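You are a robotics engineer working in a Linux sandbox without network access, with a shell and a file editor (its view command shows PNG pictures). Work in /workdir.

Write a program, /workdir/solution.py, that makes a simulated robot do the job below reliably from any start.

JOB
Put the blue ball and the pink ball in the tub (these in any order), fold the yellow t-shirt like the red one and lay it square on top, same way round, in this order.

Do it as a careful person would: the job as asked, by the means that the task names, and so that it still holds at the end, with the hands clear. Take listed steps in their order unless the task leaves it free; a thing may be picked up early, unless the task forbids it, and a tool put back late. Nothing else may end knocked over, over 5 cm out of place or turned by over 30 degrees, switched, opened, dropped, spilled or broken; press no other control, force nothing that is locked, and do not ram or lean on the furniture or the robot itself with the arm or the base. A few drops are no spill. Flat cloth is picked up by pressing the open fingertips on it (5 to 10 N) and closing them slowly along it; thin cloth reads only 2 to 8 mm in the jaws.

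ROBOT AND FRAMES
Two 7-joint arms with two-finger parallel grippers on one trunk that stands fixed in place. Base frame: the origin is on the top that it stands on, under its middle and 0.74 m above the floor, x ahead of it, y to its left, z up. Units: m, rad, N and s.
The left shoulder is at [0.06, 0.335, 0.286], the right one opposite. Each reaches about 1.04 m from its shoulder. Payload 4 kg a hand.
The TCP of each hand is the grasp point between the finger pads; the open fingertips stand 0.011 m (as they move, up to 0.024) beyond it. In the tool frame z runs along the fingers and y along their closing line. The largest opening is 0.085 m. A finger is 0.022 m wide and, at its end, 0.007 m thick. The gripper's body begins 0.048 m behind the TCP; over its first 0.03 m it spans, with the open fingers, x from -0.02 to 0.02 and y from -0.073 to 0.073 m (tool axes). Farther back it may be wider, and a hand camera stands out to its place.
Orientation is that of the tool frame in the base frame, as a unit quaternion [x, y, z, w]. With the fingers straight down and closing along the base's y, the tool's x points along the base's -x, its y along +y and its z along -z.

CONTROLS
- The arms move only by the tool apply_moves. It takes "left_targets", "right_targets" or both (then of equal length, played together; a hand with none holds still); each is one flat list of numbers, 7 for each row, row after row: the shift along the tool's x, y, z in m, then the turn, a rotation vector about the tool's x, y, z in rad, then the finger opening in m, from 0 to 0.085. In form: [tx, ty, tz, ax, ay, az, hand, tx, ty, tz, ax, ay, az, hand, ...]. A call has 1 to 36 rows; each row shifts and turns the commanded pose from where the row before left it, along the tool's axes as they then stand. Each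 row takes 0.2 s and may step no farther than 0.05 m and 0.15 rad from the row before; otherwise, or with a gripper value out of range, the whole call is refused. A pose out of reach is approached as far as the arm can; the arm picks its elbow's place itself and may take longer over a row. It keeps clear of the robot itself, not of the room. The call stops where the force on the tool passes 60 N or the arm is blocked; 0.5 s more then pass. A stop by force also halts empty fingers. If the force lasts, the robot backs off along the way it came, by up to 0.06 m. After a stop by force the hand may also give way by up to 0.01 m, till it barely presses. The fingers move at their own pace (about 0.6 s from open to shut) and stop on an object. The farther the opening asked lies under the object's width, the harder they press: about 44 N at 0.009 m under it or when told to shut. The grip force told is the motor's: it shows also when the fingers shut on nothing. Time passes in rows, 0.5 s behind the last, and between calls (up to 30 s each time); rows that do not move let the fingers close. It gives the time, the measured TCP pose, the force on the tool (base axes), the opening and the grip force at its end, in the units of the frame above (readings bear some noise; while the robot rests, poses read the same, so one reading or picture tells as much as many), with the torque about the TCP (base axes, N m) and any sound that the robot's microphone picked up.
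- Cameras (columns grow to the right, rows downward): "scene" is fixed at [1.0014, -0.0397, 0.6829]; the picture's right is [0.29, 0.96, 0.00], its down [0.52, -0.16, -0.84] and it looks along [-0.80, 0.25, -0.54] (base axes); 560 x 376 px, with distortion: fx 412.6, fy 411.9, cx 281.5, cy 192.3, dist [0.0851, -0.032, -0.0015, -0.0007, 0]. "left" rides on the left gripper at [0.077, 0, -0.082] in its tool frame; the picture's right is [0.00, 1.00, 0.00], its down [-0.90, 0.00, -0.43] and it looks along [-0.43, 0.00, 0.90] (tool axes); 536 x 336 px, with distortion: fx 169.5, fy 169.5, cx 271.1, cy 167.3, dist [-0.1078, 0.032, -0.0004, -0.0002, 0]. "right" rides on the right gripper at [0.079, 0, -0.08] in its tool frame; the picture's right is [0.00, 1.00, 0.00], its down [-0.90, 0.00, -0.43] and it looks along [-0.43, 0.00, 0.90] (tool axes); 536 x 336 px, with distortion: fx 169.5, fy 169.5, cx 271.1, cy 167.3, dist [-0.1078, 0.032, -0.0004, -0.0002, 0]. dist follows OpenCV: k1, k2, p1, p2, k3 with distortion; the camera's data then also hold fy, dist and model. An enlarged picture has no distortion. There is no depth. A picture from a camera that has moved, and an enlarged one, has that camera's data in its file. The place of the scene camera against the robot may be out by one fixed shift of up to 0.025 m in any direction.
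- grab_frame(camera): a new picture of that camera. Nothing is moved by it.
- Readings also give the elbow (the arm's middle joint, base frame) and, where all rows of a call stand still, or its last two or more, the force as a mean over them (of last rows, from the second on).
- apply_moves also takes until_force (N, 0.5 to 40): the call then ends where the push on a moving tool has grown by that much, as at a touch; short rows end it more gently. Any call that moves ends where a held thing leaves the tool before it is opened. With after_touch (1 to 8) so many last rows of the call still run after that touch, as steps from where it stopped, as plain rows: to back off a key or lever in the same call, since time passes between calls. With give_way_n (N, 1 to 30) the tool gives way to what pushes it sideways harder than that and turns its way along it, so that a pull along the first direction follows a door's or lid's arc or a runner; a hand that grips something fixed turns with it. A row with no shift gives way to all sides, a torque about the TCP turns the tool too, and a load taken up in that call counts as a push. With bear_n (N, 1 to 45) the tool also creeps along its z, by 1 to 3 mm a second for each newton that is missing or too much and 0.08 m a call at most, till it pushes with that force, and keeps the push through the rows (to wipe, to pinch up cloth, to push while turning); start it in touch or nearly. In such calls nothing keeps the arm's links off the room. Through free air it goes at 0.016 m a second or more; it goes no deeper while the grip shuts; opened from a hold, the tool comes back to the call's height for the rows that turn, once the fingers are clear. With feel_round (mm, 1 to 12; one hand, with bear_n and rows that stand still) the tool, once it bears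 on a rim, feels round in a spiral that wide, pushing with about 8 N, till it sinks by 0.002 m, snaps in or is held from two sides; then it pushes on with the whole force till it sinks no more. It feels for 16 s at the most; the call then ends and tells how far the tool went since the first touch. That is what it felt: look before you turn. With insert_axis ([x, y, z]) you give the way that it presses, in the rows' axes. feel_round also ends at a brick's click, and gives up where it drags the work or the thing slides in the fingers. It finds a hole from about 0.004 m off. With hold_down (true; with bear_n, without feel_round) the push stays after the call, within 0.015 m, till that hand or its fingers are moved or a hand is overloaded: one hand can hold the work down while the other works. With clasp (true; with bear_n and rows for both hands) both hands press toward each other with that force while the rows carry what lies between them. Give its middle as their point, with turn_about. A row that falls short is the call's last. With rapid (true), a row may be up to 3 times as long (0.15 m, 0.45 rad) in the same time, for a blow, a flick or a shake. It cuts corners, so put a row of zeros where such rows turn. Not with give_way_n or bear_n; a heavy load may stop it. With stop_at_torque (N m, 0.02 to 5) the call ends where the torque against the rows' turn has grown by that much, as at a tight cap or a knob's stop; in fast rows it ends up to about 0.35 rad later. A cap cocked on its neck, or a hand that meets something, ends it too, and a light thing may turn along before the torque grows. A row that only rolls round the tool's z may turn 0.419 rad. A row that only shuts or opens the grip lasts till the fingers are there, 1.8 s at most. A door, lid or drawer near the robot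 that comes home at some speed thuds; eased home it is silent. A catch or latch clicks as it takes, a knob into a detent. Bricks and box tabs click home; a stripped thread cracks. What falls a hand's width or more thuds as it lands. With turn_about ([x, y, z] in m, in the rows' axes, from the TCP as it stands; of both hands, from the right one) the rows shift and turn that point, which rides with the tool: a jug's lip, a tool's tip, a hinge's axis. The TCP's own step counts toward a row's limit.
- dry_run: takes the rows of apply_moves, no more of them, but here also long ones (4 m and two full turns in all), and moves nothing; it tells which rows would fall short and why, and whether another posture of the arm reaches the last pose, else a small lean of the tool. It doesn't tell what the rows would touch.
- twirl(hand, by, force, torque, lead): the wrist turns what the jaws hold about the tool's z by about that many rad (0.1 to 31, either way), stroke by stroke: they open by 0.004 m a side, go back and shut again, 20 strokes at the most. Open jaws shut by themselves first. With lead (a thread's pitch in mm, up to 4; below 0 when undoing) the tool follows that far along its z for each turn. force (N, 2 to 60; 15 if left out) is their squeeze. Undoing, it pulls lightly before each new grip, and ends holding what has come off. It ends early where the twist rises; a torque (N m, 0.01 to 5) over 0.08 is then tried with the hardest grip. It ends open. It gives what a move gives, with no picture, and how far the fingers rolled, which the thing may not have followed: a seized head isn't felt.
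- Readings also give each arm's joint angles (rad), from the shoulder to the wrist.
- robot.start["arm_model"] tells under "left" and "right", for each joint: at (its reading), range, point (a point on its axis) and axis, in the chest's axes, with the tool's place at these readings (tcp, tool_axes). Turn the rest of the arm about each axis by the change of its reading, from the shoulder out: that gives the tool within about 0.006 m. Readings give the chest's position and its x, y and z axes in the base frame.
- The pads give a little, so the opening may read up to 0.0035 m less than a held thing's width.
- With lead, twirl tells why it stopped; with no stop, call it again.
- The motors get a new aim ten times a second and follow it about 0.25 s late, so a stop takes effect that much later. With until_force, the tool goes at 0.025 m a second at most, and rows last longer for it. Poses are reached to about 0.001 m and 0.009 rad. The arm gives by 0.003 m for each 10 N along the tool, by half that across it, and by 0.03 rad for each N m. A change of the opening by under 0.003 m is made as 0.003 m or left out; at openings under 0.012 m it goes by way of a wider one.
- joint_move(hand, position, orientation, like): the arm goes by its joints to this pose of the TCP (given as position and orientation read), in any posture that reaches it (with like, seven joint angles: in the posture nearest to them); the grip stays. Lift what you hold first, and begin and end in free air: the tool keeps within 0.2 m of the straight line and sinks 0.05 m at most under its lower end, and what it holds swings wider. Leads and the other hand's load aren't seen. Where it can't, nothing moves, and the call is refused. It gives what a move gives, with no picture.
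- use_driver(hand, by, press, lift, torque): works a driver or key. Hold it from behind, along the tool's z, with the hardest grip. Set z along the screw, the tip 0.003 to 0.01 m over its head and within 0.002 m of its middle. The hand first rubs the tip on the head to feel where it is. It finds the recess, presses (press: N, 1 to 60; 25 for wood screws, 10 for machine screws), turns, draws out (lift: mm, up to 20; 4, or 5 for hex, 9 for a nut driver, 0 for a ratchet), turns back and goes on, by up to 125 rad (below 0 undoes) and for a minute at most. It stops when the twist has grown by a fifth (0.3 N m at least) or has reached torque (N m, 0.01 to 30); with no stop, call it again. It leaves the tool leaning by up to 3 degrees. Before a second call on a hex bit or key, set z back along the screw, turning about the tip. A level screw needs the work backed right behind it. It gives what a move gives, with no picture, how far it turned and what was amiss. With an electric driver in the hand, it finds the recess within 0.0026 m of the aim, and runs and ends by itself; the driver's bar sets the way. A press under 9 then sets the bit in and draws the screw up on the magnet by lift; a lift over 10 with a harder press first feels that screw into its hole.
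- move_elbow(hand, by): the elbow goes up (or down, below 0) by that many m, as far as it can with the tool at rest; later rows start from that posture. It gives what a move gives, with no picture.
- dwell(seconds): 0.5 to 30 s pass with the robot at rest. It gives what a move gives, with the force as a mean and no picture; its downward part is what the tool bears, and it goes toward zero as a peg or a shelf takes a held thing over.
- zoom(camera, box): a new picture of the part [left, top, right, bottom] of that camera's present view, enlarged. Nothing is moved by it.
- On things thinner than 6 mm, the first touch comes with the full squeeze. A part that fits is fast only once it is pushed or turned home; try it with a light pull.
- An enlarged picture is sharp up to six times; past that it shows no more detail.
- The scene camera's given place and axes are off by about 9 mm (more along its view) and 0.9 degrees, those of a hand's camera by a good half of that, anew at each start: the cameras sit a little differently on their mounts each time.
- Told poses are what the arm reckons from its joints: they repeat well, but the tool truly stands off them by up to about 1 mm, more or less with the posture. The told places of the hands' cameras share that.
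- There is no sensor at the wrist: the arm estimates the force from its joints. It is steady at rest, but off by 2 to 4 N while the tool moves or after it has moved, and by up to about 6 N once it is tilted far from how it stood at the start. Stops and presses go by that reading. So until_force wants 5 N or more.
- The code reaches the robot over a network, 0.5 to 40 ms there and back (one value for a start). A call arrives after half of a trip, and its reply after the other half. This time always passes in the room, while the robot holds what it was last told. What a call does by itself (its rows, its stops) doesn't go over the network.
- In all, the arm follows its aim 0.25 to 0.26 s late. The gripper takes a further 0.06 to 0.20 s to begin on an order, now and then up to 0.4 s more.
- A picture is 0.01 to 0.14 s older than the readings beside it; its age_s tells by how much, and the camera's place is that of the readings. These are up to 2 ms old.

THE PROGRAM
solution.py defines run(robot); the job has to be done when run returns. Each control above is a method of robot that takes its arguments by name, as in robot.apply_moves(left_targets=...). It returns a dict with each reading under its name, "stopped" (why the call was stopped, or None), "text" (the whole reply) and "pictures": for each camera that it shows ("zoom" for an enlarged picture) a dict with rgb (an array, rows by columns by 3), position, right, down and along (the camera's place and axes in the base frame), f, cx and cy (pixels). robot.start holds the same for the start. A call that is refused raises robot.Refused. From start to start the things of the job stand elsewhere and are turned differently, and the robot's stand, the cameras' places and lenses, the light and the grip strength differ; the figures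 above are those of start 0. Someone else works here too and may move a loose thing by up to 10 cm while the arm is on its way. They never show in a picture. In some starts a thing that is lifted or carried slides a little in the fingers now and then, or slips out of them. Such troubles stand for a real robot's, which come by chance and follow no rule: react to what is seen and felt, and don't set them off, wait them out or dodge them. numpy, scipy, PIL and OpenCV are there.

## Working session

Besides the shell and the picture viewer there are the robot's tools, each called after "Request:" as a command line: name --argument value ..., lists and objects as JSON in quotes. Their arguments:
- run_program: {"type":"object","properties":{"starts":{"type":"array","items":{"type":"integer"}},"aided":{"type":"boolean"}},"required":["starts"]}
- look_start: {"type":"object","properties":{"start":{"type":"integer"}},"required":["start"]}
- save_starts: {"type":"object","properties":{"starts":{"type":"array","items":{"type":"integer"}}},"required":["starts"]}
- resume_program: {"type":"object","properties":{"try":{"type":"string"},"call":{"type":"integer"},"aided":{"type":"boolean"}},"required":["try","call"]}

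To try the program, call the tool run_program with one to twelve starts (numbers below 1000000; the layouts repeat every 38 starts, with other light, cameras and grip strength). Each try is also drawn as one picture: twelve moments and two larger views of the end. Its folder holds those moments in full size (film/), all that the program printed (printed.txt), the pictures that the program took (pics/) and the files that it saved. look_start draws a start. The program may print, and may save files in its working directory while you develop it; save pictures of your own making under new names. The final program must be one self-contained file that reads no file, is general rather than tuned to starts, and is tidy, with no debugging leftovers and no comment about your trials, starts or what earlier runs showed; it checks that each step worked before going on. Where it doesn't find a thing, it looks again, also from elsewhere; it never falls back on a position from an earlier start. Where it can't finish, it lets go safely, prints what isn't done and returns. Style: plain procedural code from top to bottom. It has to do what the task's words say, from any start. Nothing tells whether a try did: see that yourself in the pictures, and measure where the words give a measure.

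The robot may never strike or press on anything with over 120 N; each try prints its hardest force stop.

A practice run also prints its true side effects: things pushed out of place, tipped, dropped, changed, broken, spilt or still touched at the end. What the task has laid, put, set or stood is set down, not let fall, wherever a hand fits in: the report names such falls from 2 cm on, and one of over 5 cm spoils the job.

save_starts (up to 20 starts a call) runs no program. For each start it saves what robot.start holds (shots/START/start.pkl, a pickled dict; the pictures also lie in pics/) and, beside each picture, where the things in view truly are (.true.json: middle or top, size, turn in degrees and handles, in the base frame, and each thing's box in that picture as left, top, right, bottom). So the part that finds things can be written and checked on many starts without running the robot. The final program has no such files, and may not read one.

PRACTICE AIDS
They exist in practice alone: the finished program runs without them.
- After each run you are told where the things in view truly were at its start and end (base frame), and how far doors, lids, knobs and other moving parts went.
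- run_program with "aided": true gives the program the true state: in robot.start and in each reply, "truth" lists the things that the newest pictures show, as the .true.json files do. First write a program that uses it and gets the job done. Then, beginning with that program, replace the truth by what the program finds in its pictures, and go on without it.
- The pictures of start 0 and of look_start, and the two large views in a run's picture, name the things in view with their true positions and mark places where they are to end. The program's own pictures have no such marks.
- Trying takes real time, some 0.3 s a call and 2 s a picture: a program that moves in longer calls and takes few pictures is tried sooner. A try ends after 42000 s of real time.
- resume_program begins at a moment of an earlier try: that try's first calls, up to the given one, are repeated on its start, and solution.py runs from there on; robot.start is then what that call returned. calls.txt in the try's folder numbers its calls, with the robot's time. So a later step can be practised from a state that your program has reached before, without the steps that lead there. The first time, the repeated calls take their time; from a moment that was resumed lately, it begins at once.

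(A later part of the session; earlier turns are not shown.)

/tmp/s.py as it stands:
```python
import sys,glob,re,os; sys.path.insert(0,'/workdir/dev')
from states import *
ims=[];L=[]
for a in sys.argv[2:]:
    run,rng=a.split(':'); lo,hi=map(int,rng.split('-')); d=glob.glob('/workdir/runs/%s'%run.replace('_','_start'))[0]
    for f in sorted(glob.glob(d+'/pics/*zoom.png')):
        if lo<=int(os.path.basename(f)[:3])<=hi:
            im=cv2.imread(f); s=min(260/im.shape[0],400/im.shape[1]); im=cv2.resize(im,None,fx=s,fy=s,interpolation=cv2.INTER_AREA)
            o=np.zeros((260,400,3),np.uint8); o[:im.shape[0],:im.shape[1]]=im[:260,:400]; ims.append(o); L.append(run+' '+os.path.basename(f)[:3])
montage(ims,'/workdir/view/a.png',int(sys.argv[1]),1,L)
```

Request:
run_program --starts '[95,133,171,191,193,194,196,199]' --aided true

```text
start 95: the program ran to its end; ended at 604 s after 244 calls; force stops 0; side effects: none; picture: runs/064_start95/film.png
truly, at the start (base frame, m): blue ball middle [0.396, -0.626, 0.024], turned -19.0 degrees; tub top [0.54, -0.77, 0.004], turned -20.0 degrees; pink ball middle [0.356, -0.455, 0.024], turned -41.0 degrees; yellow t-shirt middle [0.097, -0.163, 0.029], its own corners (two of the hem, then the upper outer ends) [[0.045, -0.218, 0.002], [0.076, -0.213, 0.001], [0.132, -0.112, 0.001], [0.048, -0.258, 0.002]], the middle of its top edge [0.027, -0.172, 0.036], 22% lying open; tub middle [0.54, -0.77, 0.015], turned -20.0 degrees
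truly, at the end (base frame, m): blue ball middle [0.573, -0.782, 0.028], turned -34.0 degrees; tub top [0.54, -0.77, 0.004], turned -21.0 degrees; pink ball middle [0.511, -0.753, 0.028], turned -164.0 degrees; yellow t-shirt middle [0.589, -0.51, 0.056], its own corners (two of the hem, then the upper outer ends) [[0.655, -0.447, 0.047], [0.678, -0.477, 0.058], [0.606, -0.475, 0.055], [0.656, -0.512, 0.053]], the middle of its top edge [0.668, -0.437, 0.043], 27% lying open; folded red t-shirt middle [0.583, -0.498, 0.031], turned -45.0 degrees; folded green t-shirt middle [0.586, -0.482, 0.01], turned -41.0 degrees; tub middle [0.54, -0.77, 0.015], turned -21.0 degrees
balls True 47; slant (np.float64(45.0), np.float64(-0.2687005524057159)) 50; spread True 382; strip True 457; room True 480; bring True 516; page True 538; neat True 543; back True 597;

start 133: the program ran to its end; ended at 1396 s after 521 calls; force stops 0; side effects: none; picture: runs/064_start133/film.png
truly, at the start (base frame, m): blue ball middle [0.396, -0.626, 0.024], turned -19.0 degrees; tub top [0.54, -0.77, 0.004], turned -20.0 degrees; pink ball middle [0.356, -0.455, 0.024], turned -41.0 degrees; yellow t-shirt middle [0.097, -0.163, 0.029], its own corners (two of the hem, then the upper outer ends) [[0.045, -0.218, 0.002], [0.076, -0.213, 0.001], [0.132, -0.112, 0.001], [0.048, -0.258, 0.002]], the middle of its top edge [0.027, -0.172, 0.036], 22% lying open; tub middle [0.54, -0.77, 0.015], turned -20.0 degrees
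truly, at the end (base frame, m): blue ball middle [0.506, -0.761, 0.028], turned -35.0 degrees; tub top [0.541, -0.77, 0.004], turned -20.0 degrees; pink ball middle [0.57, -0.786, 0.028], turned -65.0 degrees; yellow t-shirt middle [0.581, -0.509, 0.055], its own corners (two of the hem, then the upper outer ends) [[0.627, -0.445, 0.049], [0.667, -0.507, 0.047], [0.599, -0.469, 0.061], [0.587, -0.488, 0.051]], the middle of its top edge [0.668, -0.431, 0.043], 27% lying open; folded red t-shirt middle [0.592, -0.495, 0.031], turned -49.0 degrees; tub middle [0.541, -0.77, 0.015], turned -20.0 degrees; folded green t-shirt middle [0.597, -0.48, 0.01], turned -45.0 degrees
balls True 50; slant (np.float64(45.0), np.float64(-0.2729432016907923)) 53; spread True 366; strip False 442; spread True 1214; strip True 1259; room True 1290; bring True 1313; page True 1333; neat True 1339; back True 1390;

start 171: the program ran to its end; ended at 794 s after 306 calls; force stops 0; side effects: none; picture: runs/064_start171/film.png
truly, at the start (base frame, m): blue ball middle [0.396, -0.626, 0.024], turned -19.0 degrees; tub top [0.54, -0.77, 0.004], turned -20.0 degrees; pink ball middle [0.356, -0.455, 0.024], turned -41.0 degrees; yellow t-shirt middle [0.097, -0.163, 0.029], its own corners (two of the hem, then the upper outer ends) [[0.045, -0.218, 0.002], [0.076, -0.213, 0.001], [0.132, -0.112, 0.001], [0.048, -0.258, 0.002]], the middle of its top edge [0.027, -0.172, 0.036], 22% lying open; folded red t-shirt middle [0.581, -0.514, 0.031], turned -34.0 degrees; tub middle [0.54, -0.77, 0.015], turned -20.0 degrees; folded green t-shirt middle [0.58, -0.498, 0.01], turned -36.0 degrees
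truly, at the end (base frame, m): blue ball middle [0.511, -0.756, 0.028], turned -37.0 degrees; tub top [0.54, -0.77, 0.004], turned -21.0 degrees; pink ball middle [0.572, -0.792, 0.031], turned -59.0 degrees; yellow t-shirt middle [0.577, -0.515, 0.055], its own corners (two of the hem, then the upper outer ends) [[0.641, -0.459, 0.059], [0.68, -0.479, 0.045], [0.597, -0.499, 0.056], [0.579, -0.464, 0.051]], the middle of its top edge [0.667, -0.446, 0.044], 28% lying open; folded red t-shirt middle [0.582, -0.505, 0.031], turned -48.0 degrees; folded green t-shirt middle [0.586, -0.496, 0.01], turned -46.0 degrees; tub middle [0.54, -0.77, 0.015], turned -21.0 degrees
balls True 47; slant (np.float64(45.0), np.float64(-0.2687005524057159)) 50; spread True 575; strip True 647; room True 669; bring True 705; page True 726; neat True 733; back True 787;

start 191: the program ran to its end; ended at 614 s after 256 calls; force stops 0; side effects: none; picture: runs/064_start191/film.png
truly, at the start (base frame, m): blue ball middle [0.381, 0.568, 0.024], turned 170.0 degrees; tub top [0.317, 0.729, 0.004], turned 67.0 degrees; pink ball middle [0.405, 0.388, 0.024], turned -47.0 degrees; yellow t-shirt middle [0.231, -0.059, 0.029], its own corners (two of the hem, then the upper outer ends) [[0.301, -0.031, 0.002], [0.271, -0.023, 0.001], [0.178, -0.091, 0.001], [0.315, 0.007, 0.002]], the middle of its top edge [0.298, -0.08, 0.036], 22% lying open; tub middle [0.317, 0.729, 0.015], turned 67.0 degrees; folded red t-shirt middle [0.082, 0.63, 0.031], turned 117.0 degrees
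truly, at the end (base frame, m): blue ball middle [0.32, 0.715, 0.029], turned -77.0 degrees; tub top [0.316, 0.725, 0.004], turned 66.0 degrees; pink ball middle [0.323, 0.765, 0.029], turned -14.0 degrees; yellow t-shirt middle [0.086, 0.619, 0.055], its own corners (two of the hem, then the upper outer ends) [[0.002, 0.572, 0.045], [-0.006, 0.647, 0.047], [0.056, 0.641, 0.047], [0.056, 0.61, 0.061]], the middle of its top edge [-0.023, 0.579, 0.043], 29% lying open; folded red t-shirt middle [0.076, 0.61, 0.031], turned 104.0 degrees; folded green t-shirt middle [0.068, 0.593, 0.01], turned 104.0 degrees
balls True 51; edge 0.47600000000000003 51; spread True 164; strip False 247; spread True 342; strip True 387; room True 406; bring True 463; page True 491; neat True 501; back True 608;

start 193: the program ran to its end; ended at 464 s after 196 calls; force stops 0; side effects: none; picture: runs/064_start193/film.png
truly, at the start (base frame, m): blue ball middle [0.34, 0.367, 0.024], turned -53.0 degrees; tub top [0.353, 0.754, 0.004], turned 86.0 degrees; pink ball middle [0.276, 0.611, 0.024], turned -19.0 degrees; yellow t-shirt middle [0.245, -0.002, 0.029], its own corners (two of the hem, then the upper outer ends) [[0.32, 0.009, 0.002], [0.293, 0.024, 0.001], [0.186, -0.021, 0.001], [0.343, 0.042, 0.002]], the middle of its top edge [0.306, -0.038, 0.036], 22% lying open; tub middle [0.353, 0.754, 0.015], turned 86.0 degrees; folded red t-shirt middle [0.087, 0.664, 0.031], turned 81.0 degrees
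truly, at the end (base frame, m): blue ball middle [0.35, 0.716, 0.028], turned 10.0 degrees; tub top [0.354, 0.752, 0.004], turned 86.0 degrees; pink ball middle [0.363, 0.765, 0.029], turned 49.0 degrees; yellow t-shirt middle [0.08, 0.664, 0.054], its own corners (two of the hem, then the upper outer ends) [[0.028, 0.619, 0.047], [0.023, 0.659, 0.049], [0.018, 0.652, 0.05], [0.042, 0.674, 0.058]], the middle of its top edge [-0.046, 0.648, 0.036], 32% lying open; folded red t-shirt middle [0.083, 0.66, 0.031], turned 95.0 degrees; folded green t-shirt middle [0.072, 0.653, 0.01], turned 93.0 degrees
balls True 64; edge 0.466 64; spread True 175; strip True 250; room True 270; bring True 328; page True 352; neat True 362; back True 457;

start 194: the program ran to its end; ended at 436 s after 187 calls; force stops 0; side effects: none; picture: runs/064_start194/film.png
truly, at the start (base frame, m): blue ball middle [0.387, 0.309, 0.024], turned 157.0 degrees; tub top [0.373, 0.715, 0.004], turned 96.0 degrees; pink ball middle [0.318, 0.453, 0.024], turned 32.0 degrees; yellow t-shirt middle [0.199, -0.041, 0.029], its own corners (two of the hem, then the upper outer ends) [[0.275, -0.041, 0.002], [0.25, -0.022, 0.001], [0.138, -0.051, 0.001], [0.302, -0.011, 0.002]], the middle of its top edge [0.254, -0.085, 0.036], 23% lying open; tub middle [0.373, 0.715, 0.015], turned 96.0 degrees; folded red t-shirt middle [0.133, 0.681, 0.031], turned 82.0 degrees; folded green t-shirt middle [0.123, 0.685, 0.01], turned 79.0 degrees
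truly, at the end (base frame, m): blue ball middle [0.388, 0.675, 0.028], turned 143.0 degrees; tub top [0.377, 0.714, 0.004], turned 97.0 degrees; pink ball middle [0.369, 0.726, 0.029], turned 115.0 degrees; yellow t-shirt middle [0.139, 0.681, 0.055], its own corners (two of the hem, then the upper outer ends) [[0.058, 0.618, 0.06], [0.067, 0.676, 0.059], [0.097, 0.734, 0.055], [0.105, 0.702, 0.064]], the middle of its top edge [0.023, 0.677, 0.043], 30% lying open; folded red t-shirt middle [0.131, 0.674, 0.031], turned 97.0 degrees; folded green t-shirt middle [0.119, 0.664, 0.01], turned 95.0 degrees
balls True 55; edge 0.47400000000000003 55; spread True 143; strip True 224; room True 248; bring True 310; page True 339; neat True 349; back True 430;

start 196: the program ran to its end; ended at 789 s after 324 calls; force stops 0; side effects: none; picture: runs/064_start196/film.png
truly, at the start (base frame, m): blue ball middle [0.408, 0.443, 0.024], turned 17.0 degrees; tub top [0.418, 0.65, 0.004], turned -97.0 degrees; pink ball middle [0.287, 0.31, 0.024], turned -44.0 degrees; yellow t-shirt middle [0.257, -0.053, 0.029], its own corners (two of the hem, then the upper outer ends) [[0.324, -0.019, 0.002], [0.293, -0.013, 0.001], [0.206, -0.089, 0.001], [0.335, 0.02, 0.002]], the middle of its top edge [0.325, -0.068, 0.036], 22% lying open; tub middle [0.418, 0.65, 0.015], turned -97.0 degrees; folded red t-shirt middle [0.226, 0.658, 0.031], turned 88.0 degrees
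truly, at the end (base frame, m): blue ball middle [0.404, 0.612, 0.029], turned 103.0 degrees; tub top [0.418, 0.649, 0.004], turned -97.0 degrees; pink ball middle [0.429, 0.657, 0.029], turned 19.0 degrees; yellow t-shirt middle [0.223, 0.643, 0.056], its own corners (two of the hem, then the upper outer ends) [[0.138, 0.602, 0.053], [0.131, 0.649, 0.053], [0.192, 0.676, 0.055], [0.191, 0.641, 0.063]], the middle of its top edge [0.109, 0.635, 0.041], 28% lying open; folded red t-shirt middle [0.221, 0.645, 0.031], turned 94.0 degrees; folded green t-shirt middle [0.21, 0.631, 0.01], turned 95.0 degrees
balls True 54; edge 0.47400000000000003 54; spread True 165; strip True 247; room True 267; bring True 328; page True 353; square True 378; square True 406; neat False 415; spread True 560; strip True 606; room True 626; bring True 647; page True 671; neat True 681; back True 784;

start 199: the program ran to its end; ended at 465 s after 207 calls; force stops 0; side effects: none; picture: runs/064_start199/film.png
truly, at the start (base frame, m): blue ball middle [0.282, 0.327, 0.024], turned 168.0 degrees; tub top [0.356, 0.698, 0.004], turned 58.0 degrees; pink ball middle [0.439, 0.412, 0.024], turned 171.0 degrees; yellow t-shirt middle [0.208, -0.072, 0.029], its own corners (two of the hem, then the upper outer ends) [[0.284, -0.074, 0.002], [0.259, -0.054, 0.001], [0.147, -0.08, 0.001], [0.311, -0.044, 0.002]], the middle of its top edge [0.261, -0.118, 0.036], 22% lying open; tub middle [0.356, 0.698, 0.015], turned 58.0 degrees; folded red t-shirt middle [0.127, 0.591, 0.031], turned 119.0 degrees; folded green t-shirt middle [0.12, 0.587, 0.01], turned 116.0 degrees
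truly, at the end (base frame, m): blue ball middle [0.369, 0.733, 0.029], turned -149.0 degrees; tub top [0.356, 0.695, 0.004], turned 58.0 degrees; pink ball middle [0.35, 0.674, 0.029], turned -157.0 degrees; yellow t-shirt middle [0.125, 0.587, 0.055], its own corners (two of the hem, then the upper outer ends) [[0.053, 0.541, 0.048], [0.063, 0.578, 0.047], [0.093, 0.645, 0.05], [0.079, 0.59, 0.057]], the middle of its top edge [0.018, 0.56, 0.043], 28% lying open; folded red t-shirt middle [0.121, 0.577, 0.031], turned 105.0 degrees; folded green t-shirt middle [0.111, 0.568, 0.01], turned 103.0 degrees
balls True 48; edge 0.466 48; spread True 158; strip True 241; room True 260; bring True 309; page True 337; square True 364; neat True 376; back True 459;
```

```bash
cd /workdir; ls runs | tail -12; grep -c leant runs/064_*/log.txt; grep -h leant runs/064_*/log.txt | head; wc -l dev/*.py solution.py sol_v2.py
```

```text
061_start6930
062_start19
063_start19
063_start57
064_start133
064_start171
064_start191
064_start193
064_start194
064_start196
064_start199
064_start95
runs/064_start133/log.txt:0
runs/064_start171/log.txt:0
runs/064_start191/log.txt:0
runs/064_start193/log.txt:0
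runs/064_start194/log.txt:0
runs/064_start196/log.txt:0
runs/064_start199/log.txt:0
runs/064_start95/log.txt:0
    17 dev/body.py
   397 dev/cloth.py
    17 dev/collect.py
   387 dev/core.py
    81 dev/devlib.py
    11 dev/ds.py
     6 dev/ed.py
    14 dev/edges.py
    13 dev/endpack.py
    33 dev/fake.py
     9 dev/final.py
    12 dev/gz.py
    18 dev/hems.py
    28 dev/ikm.py
    23 dev/kin.py
     8 dev/last.py
   181 dev/lib.py
    12 dev/looks.py
    96 dev/main.py
    12 dev/montage.py
    23 dev/pack.py
    18 dev/pseq.py
    13 dev/rep.py
    10 dev/seq.py
     9 dev/show.py
    15 dev/showm.py
    17 dev/sp.py
    18 dev/states.py
   294 dev/steps.py
    25 dev/top.py
    11 dev/tri.py
   166 dev/vision.py
    10 dev/zs.py
  1422 solution.py
  1242 sol_v2.py
  4668 total
```

```bash
cd /workdir; cat dev/pack.py; cat dev/endpack.py; cat dev/final.py; cat dev/mk.sh
```

```text
"""top views of the last pile looks in the true frame of the red shirt, and a look from the scene camera"""
import sys,glob,re,os; sys.path.insert(0,'/workdir/dev')
from top import *
def packview(f, c, yaw, z, r=0.0008, R=0.16):
    pic=loadpic(f); a=np.arange(-R,R,r); U,V=np.meshgrid(a,a,indexing='ij'); e1=unit(yaw-90); e2=unit(yaw)
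    P=np.dstack([c[0]+U*e1[0]+V*e2[0], c[1]+U*e1[1]+V*e2[1], np.full_like(U,z)])
    uv=project(pic,P).astype(np.float32); im=cv2.remap(pic['rgb'],uv[...,0],uv[...,1],cv2.INTER_LINEAR)[...,::-1].copy()
    y=(im[...,0]<0.47*im[...,1])&(im[...,1]>0.6*im[...,2])&(im[...,2]>60); y=cv2.morphologyEx(y.astype(np.uint8),cv2.MORPH_OPEN,np.ones((3,3)))>0
    if 0: print('  seen extents along',np.round([U[y].min(),U[y].max()],3),'across',np.round([V[y].min(),V[y].max()],3))
    px=lambda u,v:(int((v+R)/r),int((u+R)/r))
    cv2.rectangle(im,px(-0.1145,-0.0945),px(0.1145,0.0945),(255,0,0),1)
    cv2.rectangle(im,px(-0.1395,-0.1195),px(0.1395,0.1195),(0,0,255),1)
    return im
if __name__=='__main__':
    ims=[]; L=[]
    for d in sorted(sum((glob.glob('/workdir/runs/%s*'%p) for p in sys.argv[1].split(',')),[])):
        t=open(d+'/log.txt').read(); R=re.findall(r'RED (\[.*?\]) ([-\d.]+)\n(?:GREEN.*\n)?SHIRT.*\nPIC (\d+)\n(REL.*\nREL.*)',t)
        zs=sorted(glob.glob(d+'/pics/*zoom.png')); hand=lambda f: json.load(open(f[:-4]+'.json'))['position'][0]<0.8
        for f,c,y,rel in [(zs[int(n)],c,y,rel) for c,y,n,rel in R]:
            print(d[23:],rel.split('\n')[1][4:].replace(', ',',')); ims.append(packview(f,eval(c),float(y),0.058)); L.append(d[14:])
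        for f in [f for f in zs if not hand(f)][-1:]*(len(sys.argv)<4):
            im=cv2.imread(f); s=400/min(im.shape[:2]); im=cv2.resize(im,None,fx=s,fy=s); y,x=(np.array(im.shape[:2])-400)//2; ims.append(im[y:y+400,x:x+400]); L.append('')
    montage([cv2.resize(i,None,fx=0.55,fy=0.55,interpolation=cv2.INTER_AREA) for i in ims],'/workdir/view/a.png',int((sys.argv+[4])[2]),1,L)
"""endpack.py RUN start:x,y,yaw ...: last top view of the packet in the true frame of the red shirt, with its measures"""
import sys,glob,json; sys.path[:0]=['/workdir/dev','/workdir']
from pack import *
import solution as m
ims=[];L=[]
for a in sys.argv[2:]:
    k,v=a.split(':'); x,y,yaw=map(float,v.split(','))
    zs=[f for f in sorted(glob.glob(f'/workdir/runs/{sys.argv[1]}_start{k}/pics/*zoom.png')) if json.load(open(f[:-4]+'.json'))['position'][0]<0.8][-7:]
    f=min(zs[::-1],key=lambda f:np.hypot(*(np.array(json.load(open(f[:-4]+'.json'))['position'][:2])-[x,y])))
    p=m.in_frame(m.find_top(loadpic(f),'yellow',0.055),np.array([x,y]),yaw-90)*1000
    print(k,'along',p[:,0].min().round(),p[:,0].max().round(),'across',p[:,1].min().round(),p[:,1].max().round(),'size',np.ptp(p,axis=0).round())
    ims.append(packview(f,[x,y],yaw,0.058)); L.append(k)
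montage([cv2.resize(i,None,fx=0.6,fy=0.6,interpolation=cv2.INTER_AREA) for i in ims],'/workdir/view/a.png',5,1,L)
"""build the clean solution.py"""
import re
t = ''.join(open('/workdir/dev/%s.py' % n).read() for n in ('core', 'vision', 'steps', 'cloth', 'main'))
t = ''.join(l for l in t.splitlines(True) if '#DEV' not in l).replace("S['robot'].Refused as refusal", "S['robot'].Refused")
while m := re.search(r"stage\('\w+', ", t):
    depth, i = 1, m.end()
    while depth: depth += {'(': 1, ')': -1}.get(t[i], 0); i += 1
    t = t[:m.start()] + t[m.end():i - 1] + t[i:]
open('/workdir/solution.py', 'w').write(t)
#!/bin/bash
cd /workdir/dev; cat core.py vision.py steps.py cloth.py main.py devlib.py - > /workdir/solution.py
```

```bash
cd /workdir; python dev/pack.py 064 6 x; grep -l leant runs/064_*/* 2>/dev/null; ls runs/064_start133
```

```text
133 centre [17,2,55] corners [[-60,-17,49],[-52,55,49],[-24,-18,62],[-1,-11,50]] neck [-100,0,43]
133 centre [17,3,55] corners [[-59,-15,49],[-49,58,47],[-22,-15,61],[-1,-9,51]] neck [-99,2,43]
171 centre [9,3,55] corners [[-75,4,60],[-91,46,45],[-18,4,55],[-27,-34,51]] neck [-103,13,46]
171 centre [10,4,55] corners [[-75,5,59],[-90,46,45],[-15,6,56],[-25,-32,51]] neck [-103,13,44]
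191 centre [11,5,55] corners [[-83,-19,45],[-71,55,48],[-13,34,46],[-20,4,61]] neck [-104,-6,43]
191 centre [12,6,55] corners [[-81,-19,45],[-71,56,47],[-12,35,47],[-19,5,61]] neck [-104,-6,43]
193 centre [-1,5,54] corners [[-58,-36,47],[-60,5,49],[-65,-1,51],[-39,18,59]] neck [-128,2,38]
193 centre [-3,4,54] corners [[-58,-36,47],[-60,4,49],[-65,-2,50],[-40,18,58]] neck [-130,-1,36]
194 centre [9,6,55] corners [[-78,-47,60],[-62,9,61],[-27,63,55],[-23,30,64]] neck [-106,15,43]
194 centre [9,6,55] corners [[-79,-47,60],[-63,10,59],[-26,64,55],[-22,31,64]] neck [-107,16,43]
196 centre [2,3,53] corners [[-97,-32,47],[-75,34,51],[-52,30,58],[-35,4,48]] neck [-111,-23,45]
196 centre [-3,4,53] corners [[-96,-32,47],[-76,34,49],[-54,27,59],[-37,3,48]] neck [-117,-4,42]
196 centre [-29,1,52] corners [[-121,-32,42],[-96,33,48],[-75,24,58],[-62,-1,48]] neck [-131,5,15]
196 centre [1,-3,56] corners [[-86,-37,54],[-90,8,53],[-28,33,55],[-30,-2,63]] neck [-112,-2,42]
196 centre [2,-2,56] corners [[-86,-37,53],[-90,10,53],[-27,33,55],[-30,-2,63]] neck [-112,-2,41]
199 centre [11,12,55] corners [[-74,-17,49],[-55,13,49],[-9,72,50],[-34,25,58]] neck [-105,22,43]
199 centre [7,9,55] corners [[-75,-17,48],[-56,16,47],[-10,73,50],[-36,23,58]] neck [-101,10,44]
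199 centre [6,9,55] corners [[-75,-17,48],[-56,16,47],[-9,73,50],[-37,23,57]] neck [-104,10,43]
95 centre [4,12,56] corners [[-88,15,47],[-83,50,58],[-34,-1,55],[-42,61,53]] neck [-106,15,43]
95 centre [4,13,56] corners [[-87,15,47],[-82,52,58],[-33,0,55],[-42,62,53]] neck [-103,17,43]
calls.txt
film
film.png
log.txt
pics
printed.txt
solution.py
```

View /workdir/view/a.png

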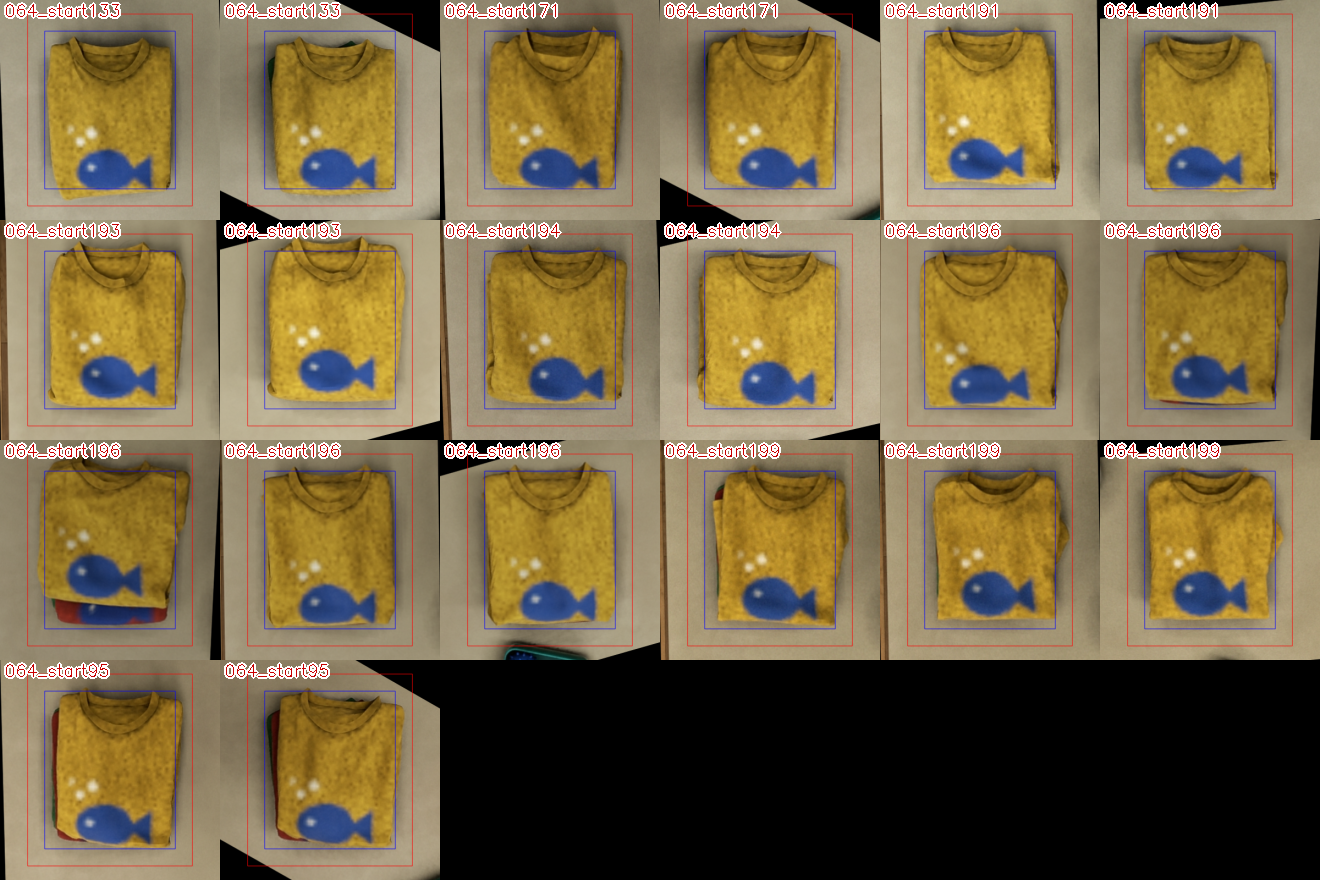

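```bash
cd /workdir; python dev/final.py; grep -n "log(\|stage\|pickle\|DEV" solution.py; python -c "import solution"; sed -n 1,420p solution.py
```

```text
from itertools import product

import cv2
import numpy as np
from scipy.ndimage import gaussian_filter1d
from scipy.optimize import least_squares, minimize
from scipy.spatial.transform import Rotation as Rot

HANDS = ('left', 'right')
CHEST = np.array([0, 0, 0.286])
SHOULDER = {'left': CHEST + [0.06, 0.335, 0], 'right': CHEST + [0.06, -0.335, 0]}
UPPER_ARM, FOREARM, HAND, FINGERTIP = 0.421, 0.314, 0.334, 0.024
POLE = np.array([[0, 0, 0.03], [0.03, 0, 0.1]] + [[-0.23 * (z - 0.1), 0, z] for z in np.arange(0.16, 0.9, 0.06)])
OPEN = 0.085
BALL_HEIGHT, TUB_HEIGHT, PILE_HEIGHT, PACKET_HEIGHT = 0.048, 0.03, 0.042, 0.06
TABLE_DEPTH = 0.686
DRIFT = 0.14
PATIENCE = 2400
SWING = np.interp(np.arange(18), [3, 8, 12], [0, 0.07, 0])
SWEEP = np.array([[0.24, 0.55], [0.3, 0.25], [0.2, 0.8], [0.28, -0.05], [0.3, -0.28]])
UP = np.array([0.0, 0.0, 1.0])
BALLS = 'the balls are not both in the tub'
SHIRT = 'the yellow t-shirt does not lie neatly folded on the pile'
PLACES = 'the pile and the tub are not both back in their places'
S = {}  # The robot, its last reply, the poses of the hands, and where things were last seen.


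# ---------------------------------------------------------------- poses
# A pose is [x, y, z of the shut fingertips, yaw of the camera's side, lean along x, lean along y, opening].
# Angles are in degrees. A lean that is left out is chosen; any other value that is left out is kept.

def pose(p=None, z=None, yaw=None, lean=None, grip=None):
    q = np.full(7, np.nan)
    if p is not None:
        q[:len(p)] = p
    for part, value in ((2, z), (3, yaw), (slice(4, 6), lean), (6, grip)):
        if value is not None:
            q[part] = value
    return q


def unit(degrees):
    return np.array([np.cos(np.radians(degrees)), np.sin(np.radians(degrees))])


def heading(v):
    return np.degrees(np.arctan2(v[1], v[0]))


def nearest(angle, to, period=360):
    return to + (angle - to + period / 2) % period - period / 2


def size(v):
    return np.linalg.norm(v, axis=-1)


def axes(q):
    q = np.asarray(q, float)
    zero = np.zeros_like(q[..., 3])
    lean = Rot.from_rotvec(np.stack([q[..., 5], -q[..., 4], zero], -1), degrees=True)
    yaw = Rot.from_rotvec(np.stack([zero, zero, q[..., 3]], -1), degrees=True)
    return (lean * yaw).as_matrix() * [1, -1, -1]


def in_work(points):
    return points @ S['turn'].T + S['shift']


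def in_base(q):
    """The TCP and the tool's axes of poses, in the base frame."""
    turn = axes(q)
    return (q[..., :3] - FINGERTIP * turn[..., 2] - S['shift']) @ S['turn'], S['turn'].T @ turn * S['flip']


def reading(hand, name):
    return S['reply'][S['real'][hand] + '_' + name]


def measured(hand, yaw_near):
    turn = S['turn'] @ Rot.from_quat(reading(hand, 'orientation')).as_matrix() * S['flip']
    along = turn[:, 2]
    flat = max(size(along[:2]), 1e-9)
    lean = along[:2] / flat * np.degrees(np.arctan2(flat, -along[2]))
    upright = Rot.from_rotvec([-lean[1], lean[0], 0], degrees=True).apply(turn[:, 0])
    tip = in_work(reading(hand, 'position')) + FINGERTIP * along
    return np.array([*tip, nearest(heading(upright), yaw_near), *lean])


def outward(hand, p):
    return heading(np.array(p[:2]) - S['shoulder'][hand][:2])


def raised(hand, z=0.12):
    return pose(z=max(S[hand][2], z))


def aside(hand):
    return pose(S['rest'][hand][:2], 0.286, S['rest'][hand][2], (0, 0), 0.04)


def use_frame(turn, shift):
    """Work in the frame that a matrix and a shift make of the base frame. In a mirror image the hands swap their names."""
    sense = round(np.linalg.det(turn))
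    S.update(turn=turn, shift=shift, flip=[1, sense, 1], real=dict(zip(HANDS, HANDS[::sense])), shoulder={}, model={})
    for hand, real in S['real'].items():
        model = S['robot'].start['arm_model'][real]
        S['shoulder'][hand] = in_work(SHOULDER[real])
        S['model'][hand] = {'at': model['at'], 'point': in_work(model['point'] + CHEST), 'axis': sense * (model['axis'] @ turn.T),
                            'tcp': in_work(model['tcp'] + CHEST), 'tool': turn @ np.transpose(model['tool_axes']) * S['flip']}
        roll = np.degrees(reading(hand, 'joint angles')[6]) * (1 if hand == 'right' else -1)
        S[hand] = np.r_[measured(hand, outward(hand, measured(hand, 0)) + roll), OPEN]


def begin(robot):
    S.update(robot=robot, reply=robot.start, offset={}, edge=None, pile=None, sweep=SWEEP, wall=([0, 1, 0], -0.48),
             rest={'left': (0.36, 0.435, 0), 'right': (0.36, -0.33, 0)}, abreast=('right', (0, 180)))
    use_frame(np.eye(3), np.zeros(3))


# ---------------------------------------------------------------- arms

def arm(hand, q):
    """Points along an arm in the poses q (elbow up), and how far each pose is from being an easy one."""
    turn, top, tip = axes(q), S['shoulder'][hand], q[:, :3]
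    along = turn[:, :, 2]
    wrist = tip - HAND * along
    reach = size(wrist - top)[:, None]
    line = (wrist - top) / reach
    lift = UP - line * line[:, 2:]
    part = np.minimum((UPPER_ARM ** 2 - FOREARM ** 2 + reach ** 2) / (2 * reach), UPPER_ARM)
    elbow = top + part * line + np.sqrt(UPPER_ARM ** 2 - part ** 2) * lift / (size(lift)[:, None] + 1e-9)
    forearm = np.einsum('nji,nj->ni', turn, wrist - elbow)
    bend = np.arctan2(size(forearm[:, :2]), forearm[:, 2])
    roll = nearest(heading(forearm.T), q[:, 3] - heading((wrist - top).T))
    camera = tip + turn @ [0.07, 0, -0.105]
    points = [top - z * UP + 0 * tip for z in (0.24, 0.16, 0.08)] + [top + (elbow - top) * k / 5 for k in range(5)]
    points += [elbow + (wrist - elbow) * k / 4 for k in range(4)] + [wrist + along * 0.06 * k for k in range(5)] + [camera]
    points = np.stack(points, 1)
    own = size(points[:, 13:, None] - points[:, None, :5]).min((1, 2))
    pole = size(points[:, 8:, None] - in_work(POLE)).min((1, 2))
    strain = np.stack([0.275 - reach[:, 0], reach[:, 0] - 0.70, (bend - 1.92) * 0.3, 0.13 - size((wrist - top)[:, :2]),
                       0.105 - own, 0.085 - pole, 0.045 - points[:, 12:, 2].min(1), (abs(roll) - 150) * 0.002, (0.3 - bend) * 0.1,
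                       0.4 * (((top - elbow)[:, :2] * unit(heading(line.T)).T).sum(1) - 0.17), S['wall'][1] - (points @ S['wall'][0]).min(1)], 1)
    return points, np.maximum(strain, 0)


def strain(paths, room=0.125):
    (left, a), (right, b) = (arm(hand, paths[hand]) for hand in HANDS)
    gap = (size(left[:, :, None] - right[:, None]) - SWING[:, None] - SWING).min(2)
    return np.c_[a, b, np.maximum(room - gap, 0)]


def choose_leans(paths, room):
    """Fill in the free leans: smooth, small, within reach, and clear of the other arm and the pole."""
    leans = np.concatenate([paths[hand][:, 4:6] for hand in HANDS], 1)
    free = np.repeat(np.stack([paths[hand][:, 7] > 0 for hand in HANDS], 1), 2, 1)

    def trouble(values):
        paths['left'][:, 4:6], paths['right'][:, 4:6] = values[:, :2], values[:, 2:]
        return ((strain(paths, room) * 400) ** 2).sum(1)

    def cost(x):
        leans[free] = x
        base = trouble(leans)
        slope = np.stack([(trouble(leans + nudge) - base) / 0.01 for nudge in np.eye(4) * 0.01], 1) + 2 * leans / 40 ** 2
        change = np.diff(leans, axis=0) / 5
        slope[1:] += 2 * change / 5
        slope[:-1] -= 2 * change / 5
        return base.sum() + (change ** 2).sum() + ((leans / 40) ** 2).sum(), slope[free]

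    inward = np.concatenate([-unit(heading((paths[hand][:, :2] - S['shoulder'][hand][:2]).T)).T for hand in HANDS], 1)
    results = []
    for guess in (leans.copy(), 25 * inward, 0 * inward) if free.any() else ():
        results.append(minimize(cost, guess[free], jac=True, method='L-BFGS-B', bounds=[(-55, 55)] * free.sum(), options={'maxiter': 60}))
        leans[free] = min(results, key=lambda result: result.fun).x
        if trouble(leans).max() < 15:
            break


def stretched(marks, counts):
    """Rows that go from mark to mark in so many even steps each."""
    at = np.r_[0, np.cumsum(counts)]
    return np.stack([np.interp(np.arange(at[-1] + 1), at, column) for column in np.transpose(marks)], 1)


def plan(ways, step, rows):
    """Rows of poses for both hands through their waypoints. An eighth column tells where the lean is free."""
    count, marks = len(next(iter(ways.values()))), {}
    for hand in HANDS:
        marks[hand] = [np.r_[S[hand], 0]]
        for q in ways.get(hand, [S[hand]] * count):
            marks[hand].append(np.r_[np.where(np.isnan(q), marks[hand][-1][:7], q), np.isnan(q[4])])
    changes = np.diff(list(marks.values()), axis=1)
    needed = np.maximum(size(changes[..., :3]) / step, size(changes[..., 3:6]) / 12).max(0)
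    return {hand: stretched(marks[hand], np.maximum(np.ceil(needed - 1e-6), rows)) for hand in HANDS}


def rows_of(path):
    tcp, turn = in_base(path)
    shift = np.einsum('nji,nj->ni', turn[:-1], np.diff(tcp, axis=0))
    twist = Rot.from_matrix(np.einsum('nji,njk->nik', turn[:-1], turn[1:])).as_rotvec()
    return np.c_[shift, twist, np.clip(path[1:, 6], 0, OPEN)]


def tool_from_joints(hand, angles):
    """The tool's place and axes, its Jacobian and the elbow at these joint angles."""
    model = S['model'][hand]
    turn, shift, points, lines = np.eye(3), np.zeros(3), [], []
    for point, line, change in zip(model['point'], model['axis'], angles - model['at']):
        points.append(turn @ point + shift)
        lines.append(turn @ line)
        turn = turn @ cv2.Rodrigues(line * change)[0]
        shift = points[-1] - turn @ point
    tcp = turn @ model['tcp'] + shift
    return tcp, turn @ model['tool'], np.c_[np.cross(lines, tcp - points), lines].T, points[3]


def follow(hand, angles, path, used=1):
    """The joint angles and the elbow along a path, as the arm moves the joints that it uses no more than it must."""
    postures, elbows = [], []
    for tip, wanted in zip(path[:, :3], axes(path)):
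        for part in (0.4, 0.7, 1.0):
            tcp, turn, slope, elbow = tool_from_joints(hand, angles)
            miss, slope = np.r_[tip - FINGERTIP * wanted[:, 2] - tcp, Rot.from_matrix(wanted @ turn.T).as_rotvec()], slope * used
            angles = angles + part * slope.T @ np.linalg.solve(slope @ slope.T + 1e-4 * np.eye(6), miss)
        postures.append(angles)
        elbows.append(tool_from_joints(hand, angles)[3])
    return np.array(postures), np.array(elbows)


def elbow_drift(hand, path):
    """How far the elbow will swing aside along a path. A swing towards a near wall counts for more, and a shoulder or wrist that winds up counts too."""
    postures, elbows = follow(hand, np.array(reading(hand, 'joint angles'), float), path)
    upright, (off_wall, limit) = arm(hand, path)[0][:, 8], S['wall']
    to_wall = DRIFT * (upright - elbows) @ off_wall / np.maximum(upright @ off_wall - limit - 0.015, 0.03)
    return np.max([size(elbows - upright), to_wall, 0.1 * abs(postures[:, 2]), 0.055 * abs(postures[:, 4])], 0)


def set_elbow(hand):
    """Bring the elbow back up. A free hand in free air also unwinds its shoulder."""
    q, side = S[hand], 1 if hand == 'right' else -1
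    if q[2] > 0.095 and not holds_cloth(hand):
        swing, roll = side * np.radians([outward(hand, q) - heading(S['turn'][:, 0]), q[3] - outward(hand, q)])
        like = follow(hand, np.array([swing, 0.3, 0, 1.5, 0, 1.3, roll]), np.tile(q, (4, 1)), np.arange(7) != 2)[0][-1]
        tcp, turn = in_base(q)
        try:
            S['reply'] = S['robot'].joint_move(hand=S['real'][hand], position=tcp.tolist(), orientation=Rot.from_matrix(turn).as_quat().tolist(), like=like.tolist())
            return
        except S['robot'].Refused:
            pass
    S['reply'] = S['robot'].move_elbow(hand=S['real'][hand], by=0.1)


def rows_with_elbow_up(hand, path):
    """Set the elbow right if it has swung aside; gives the number of rows for which it will stay so."""
    drift = elbow_drift(hand, path)
    if drift.max() > DRIFT and drift[0] > 0.06:
        set_elbow(hand)
        drift = elbow_drift(hand, path)
    too_far = drift > max(DRIFT, drift[0] + 0.03)
    return min(max(too_far.argmax() - 1, 3) if too_far.any() else 36, 12 if drift.max() > 0.1 and path[:, 2].max() > 0.25 else 36, len(path) - 1)


def play(paths, hands, options):
    """Play the rows of the hands that move. Gives the rows that are left where the arms fell short."""
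    steps = np.array([rows_of(paths[hand]) for hand in hands])
    counts = np.maximum(np.ceil(np.maximum(size(steps[..., :3]) / 0.048, size(steps[..., 3:6]) / 0.14).max(0)), 1)
    paths = {hand: stretched(path, counts) for hand, path in paths.items()}
    while len(paths['left']) > 1:
        count = min(rows_with_elbow_up(hand, paths[hand][:37]) for hand in hands)
        part = {hand: paths[hand][:count + 1, :7] for hand in hands}
        S['reply'] = S['robot'].apply_moves(**{S['real'][hand] + '_targets': rows_of(path).ravel().tolist() for hand, path in part.items()}, **options)
        misses = {hand: part[hand][:, :6] - measured(hand, part[hand][-1, 3]) for hand in hands}
        arrived = not S['reply']['stopped'] and all(size(miss[-1, :3]) < 0.015 and size(miss[-1, 3:]) < 6 for miss in misses.values())
        reached = {hand: count if arrived else (size(miss[:, :3]) + size(miss[:, 3:]) / 500).argmin() for hand, miss in misses.items()}
        for hand in hands:
            S[hand] = part[hand][reached[hand]].copy()
            if options or not arrived:
                S[hand][:6] = measured(hand, S[hand][3])
        if not arrived:
            return {hand: np.r_[[np.r_[S[hand], 0]], path[min(reached.values()):]] for hand, path in paths.items()}
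        paths = {hand: path[count:] for hand, path in paths.items()}
    return None


def move(left=None, right=None, step=0.045, rows=1, **options):
    """Take the hands through their waypoints, with more room between the arms if they block each other. Tells whether they got there."""
    ways = {hand: way if isinstance(way, list) else [way] for hand, way in zip(HANDS, (left, right)) if way is not None}
    paths = plan(ways, np.array(step), np.array(rows))
    for room in (0.125, 0.165):
        choose_leans(paths, room)
        paths = play(paths, list(ways), options)
        if paths is None or options or 'other arm' not in (S['reply']['stopped'] or 'other arm'):
            break
        for hand in HANDS:
            set_elbow(hand)
    return paths is None


# ---------------------------------------------------------------- cameras

def project(picture, points):
    d = np.asarray(points, float) - picture['position']
    depth = d @ picture['along']
    x, y = (d @ picture[axis] / np.maximum(depth, 1e-3) for axis in ('right', 'down'))
    if picture.get('dist') is not None:
        k1, k2, p1, p2 = picture['dist'][:4]
        r2 = np.minimum(x * x + y * y, 25)
        s = 1 + k1 * r2 + k2 * r2 * r2
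        x, y = x * s + 2 * p1 * x * y + p2 * (r2 + 2 * x * x), y * s + p1 * (r2 + 2 * y * y) + 2 * p2 * x * y
    u = np.where(depth > 1e-3, picture['f'] * x + picture['cx'], -1e4)
    return np.stack([u, picture.get('fy', picture['f']) * y + picture['cy']], -1)


def viewpoint(place, target, yaw):
    """The pose that puts the hand's camera at a place, looking at a target."""
    way = np.subtract(target, place) / size(np.subtract(target, place))
    lean = least_squares(lambda l: axes([0, 0, 0, yaw, *l]) @ [-0.43, 0, 0.903] - way, [0.0, 0.0]).x
    return pose(place - axes([0, 0, 0, yaw, *lean]) @ [0.078, 0, -0.081 - FINGERTIP], yaw=yaw, lean=lean)


def placed(picture):
    """A picture with its camera in the work frame."""
    return {**picture, 'position': in_work(picture['position']), **{axis: S['turn'] @ picture[axis] for axis in ('right', 'down', 'along')}}


def photo(hand):
    camera = S['real'][hand]
    return placed(S['robot'].grab_frame(camera=camera)['pictures'][camera])


def enlarged(hand, picture, points):
    pixels, whole = project(picture, points), np.array(picture['rgb'].shape[1::-1])
    corner = np.clip(pixels.min(0), 0, whole - 60)
    box = np.r_[corner, np.clip(pixels.max(0), corner + 60, whole)]
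    return placed(S['robot'].zoom(camera=S['real'][hand], box=[int(v) for v in box])['pictures']['zoom'])


# ---------------------------------------------------------------- pinching cloth

def pinch_poses(spots, z=0.0):
    """Poses for pinches, given as hand: (place, wished yaw). The tool leans only about its closing line, so both fingertips touch."""
    swing, tilt = (grid.ravel() for grid in np.meshgrid(np.arange(-90, 91, 15.0), np.arange(-30, 46, 5.0)))
    options = {hand: np.array([np.r_[S[hand] if holds_cloth(hand) else aside(hand), 0]]) for hand in HANDS}
    for hand, (place, yaw) in spots.items():
        q = np.c_[np.tile(place[:2], (len(tilt), 1)), z + 0.011 * abs(np.sin(np.radians(tilt))), yaw + swing, (tilt * unit(yaw + swing)).T,
                  0 * tilt, (tilt / 30) ** 2 + (swing / 35) ** 2]
        options[hand] = q[(((arm(hand, q)[1] * 400) ** 2).sum(1) + q[:, 7]).argsort()[:60]]
    picks = np.meshgrid(*(range(len(options[hand])) for hand in HANDS))
    pairs = {hand: options[hand][pick.ravel()] for hand, pick in zip(HANDS, picks)}
    cost = ((strain(pairs) * 400) ** 2).sum(1) + pairs['left'][:, 7] + pairs['right'][:, 7]
    return {hand: pairs[hand][cost.argmin(), :7] for hand in spots}, cost.min()


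def holds_cloth(hand, least=0.0003):
    return S[hand][6] == 0 and reading(hand, 'grip_width') > least


def pinch(spots, width=0.04, press=0.0005, z=0.0):
    """Press the open fingertips on the cloth and shut them, once more and harder if they catch little or nothing."""
    poses = pinch_poses(spots, z)[0]
    for depth in (press, press + 0.0015):
        if any(map(holds_cloth, poses)):
            move(**{hand: pose(lean=S[hand][4:6], grip=width) for hand in poses})
        ways = {hand: [raised(hand)] + [aside(hand)] * 5 for hand in HANDS if not holds_cloth(hand)}
        for hand, q in poses.items():
            here = dict(p=q[:2], yaw=q[3], lean=q[4:6])
            ways[hand] = [raised(hand, z + (0.03 if size(S[hand][:2] - q[:2]) < 0.02 else 0.11)), pose(q[:2], z + 0.1, q[3], grip=width),
                          pose(z=q[2] + 0.03, **here), pose(z=q[2] - depth, **here), pose(z=q[2] + 0.001 - depth, grip=0, **here), pose(**here)]
        if not move(**ways, rows=[1, 1, 2, 2, 1, 1]):
            return False
        poses = {hand: np.r_[q[:2] + 0.008 * q[4:6] / max(size(q[4:6]), 10), q[2:]] for hand, q in poses.items() if not holds_cloth(hand, 0.001)}
        if not poses:
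            break
    return all(map(holds_cloth, poses))


# ---------------------------------------------------------------- finding things
# A patch is the list of the map's points that a thing covers. A box is [x, y, heading, length, width].

CELL = 0.002
MAP = np.array([-0.3, -1.0]) + CELL * np.stack(np.mgrid[:560, :1000], -1)


def colours(picture):
    """Which pixels show which colour, judged against the colour of the table."""
    rgb = cv2.GaussianBlur(picture['rgb'].astype(np.float32), (0, 0), 0.7) + 2
    bright = rgb.max(2)
    pale = rgb[(rgb.min(2) > 0.62 * bright) & (bright > 0.55 * np.percentile(bright, 95))]
    r, g, b = np.moveaxis(rgb / (np.median(pale, 0) if len(pale) > 100 else bright.mean()), 2, 0)
    lit = np.maximum(np.maximum(r, g), b) > 0.17
    return {'yellow': lit & (b < 0.47 * g) & (g > 0.62 * r) & (g < 1.1 * r),
            'red': lit & (g < 0.52 * r) & (b < 1.35 * g) & (b < 0.6 * r),
            'pink': lit & (g < 0.78 * r) & (b > 1.2 * g) & (b < 1.1 * r),
            'blue': lit & (r < 0.55 * b) & (g < 0.62 * b),
            'teal': lit & (r < 0.62 * g) & (g > 0.7 * b) & (g < 1.25 * b),
            'floor': lit & (b < 0.75 * r) & (b > 0.47 * g) & (b < 0.9 * g) & (g > 0.55 * r) & (g < 0.9 * r)}


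def chart(picture, z):
    """The colours of a picture, redrawn on the map for things at the height z."""
    pixels = project(picture, np.dstack([MAP, np.full(MAP.shape[:2], z)])).astype(np.float32)
    return {name: cv2.remap(mask.astype(np.float32), pixels, None, cv2.INTER_LINEAR) > 0.5 for name, mask in colours(picture).items()}


def disc(radius):
    return cv2.getStructuringElement(cv2.MORPH_ELLIPSE, (2 * round(radius / CELL) + 1,) * 2)


def outlines(mask, bridge=0.002):
    """Outlines of the patches in a mask, in the map's cells, largest first."""
    mask = cv2.morphologyEx(mask.astype(np.uint8), cv2.MORPH_CLOSE, disc(bridge))
    mask = cv2.morphologyEx(mask, cv2.MORPH_OPEN, disc(0.002))
    return sorted(cv2.findContours(mask, cv2.RETR_EXTERNAL, cv2.CHAIN_APPROX_NONE)[0], key=cv2.contourArea, reverse=True)


def filled(outline):
    return cv2.drawContours(np.zeros(MAP.shape[:2], np.uint8), [outline], -1, 1, -1) > 0
```

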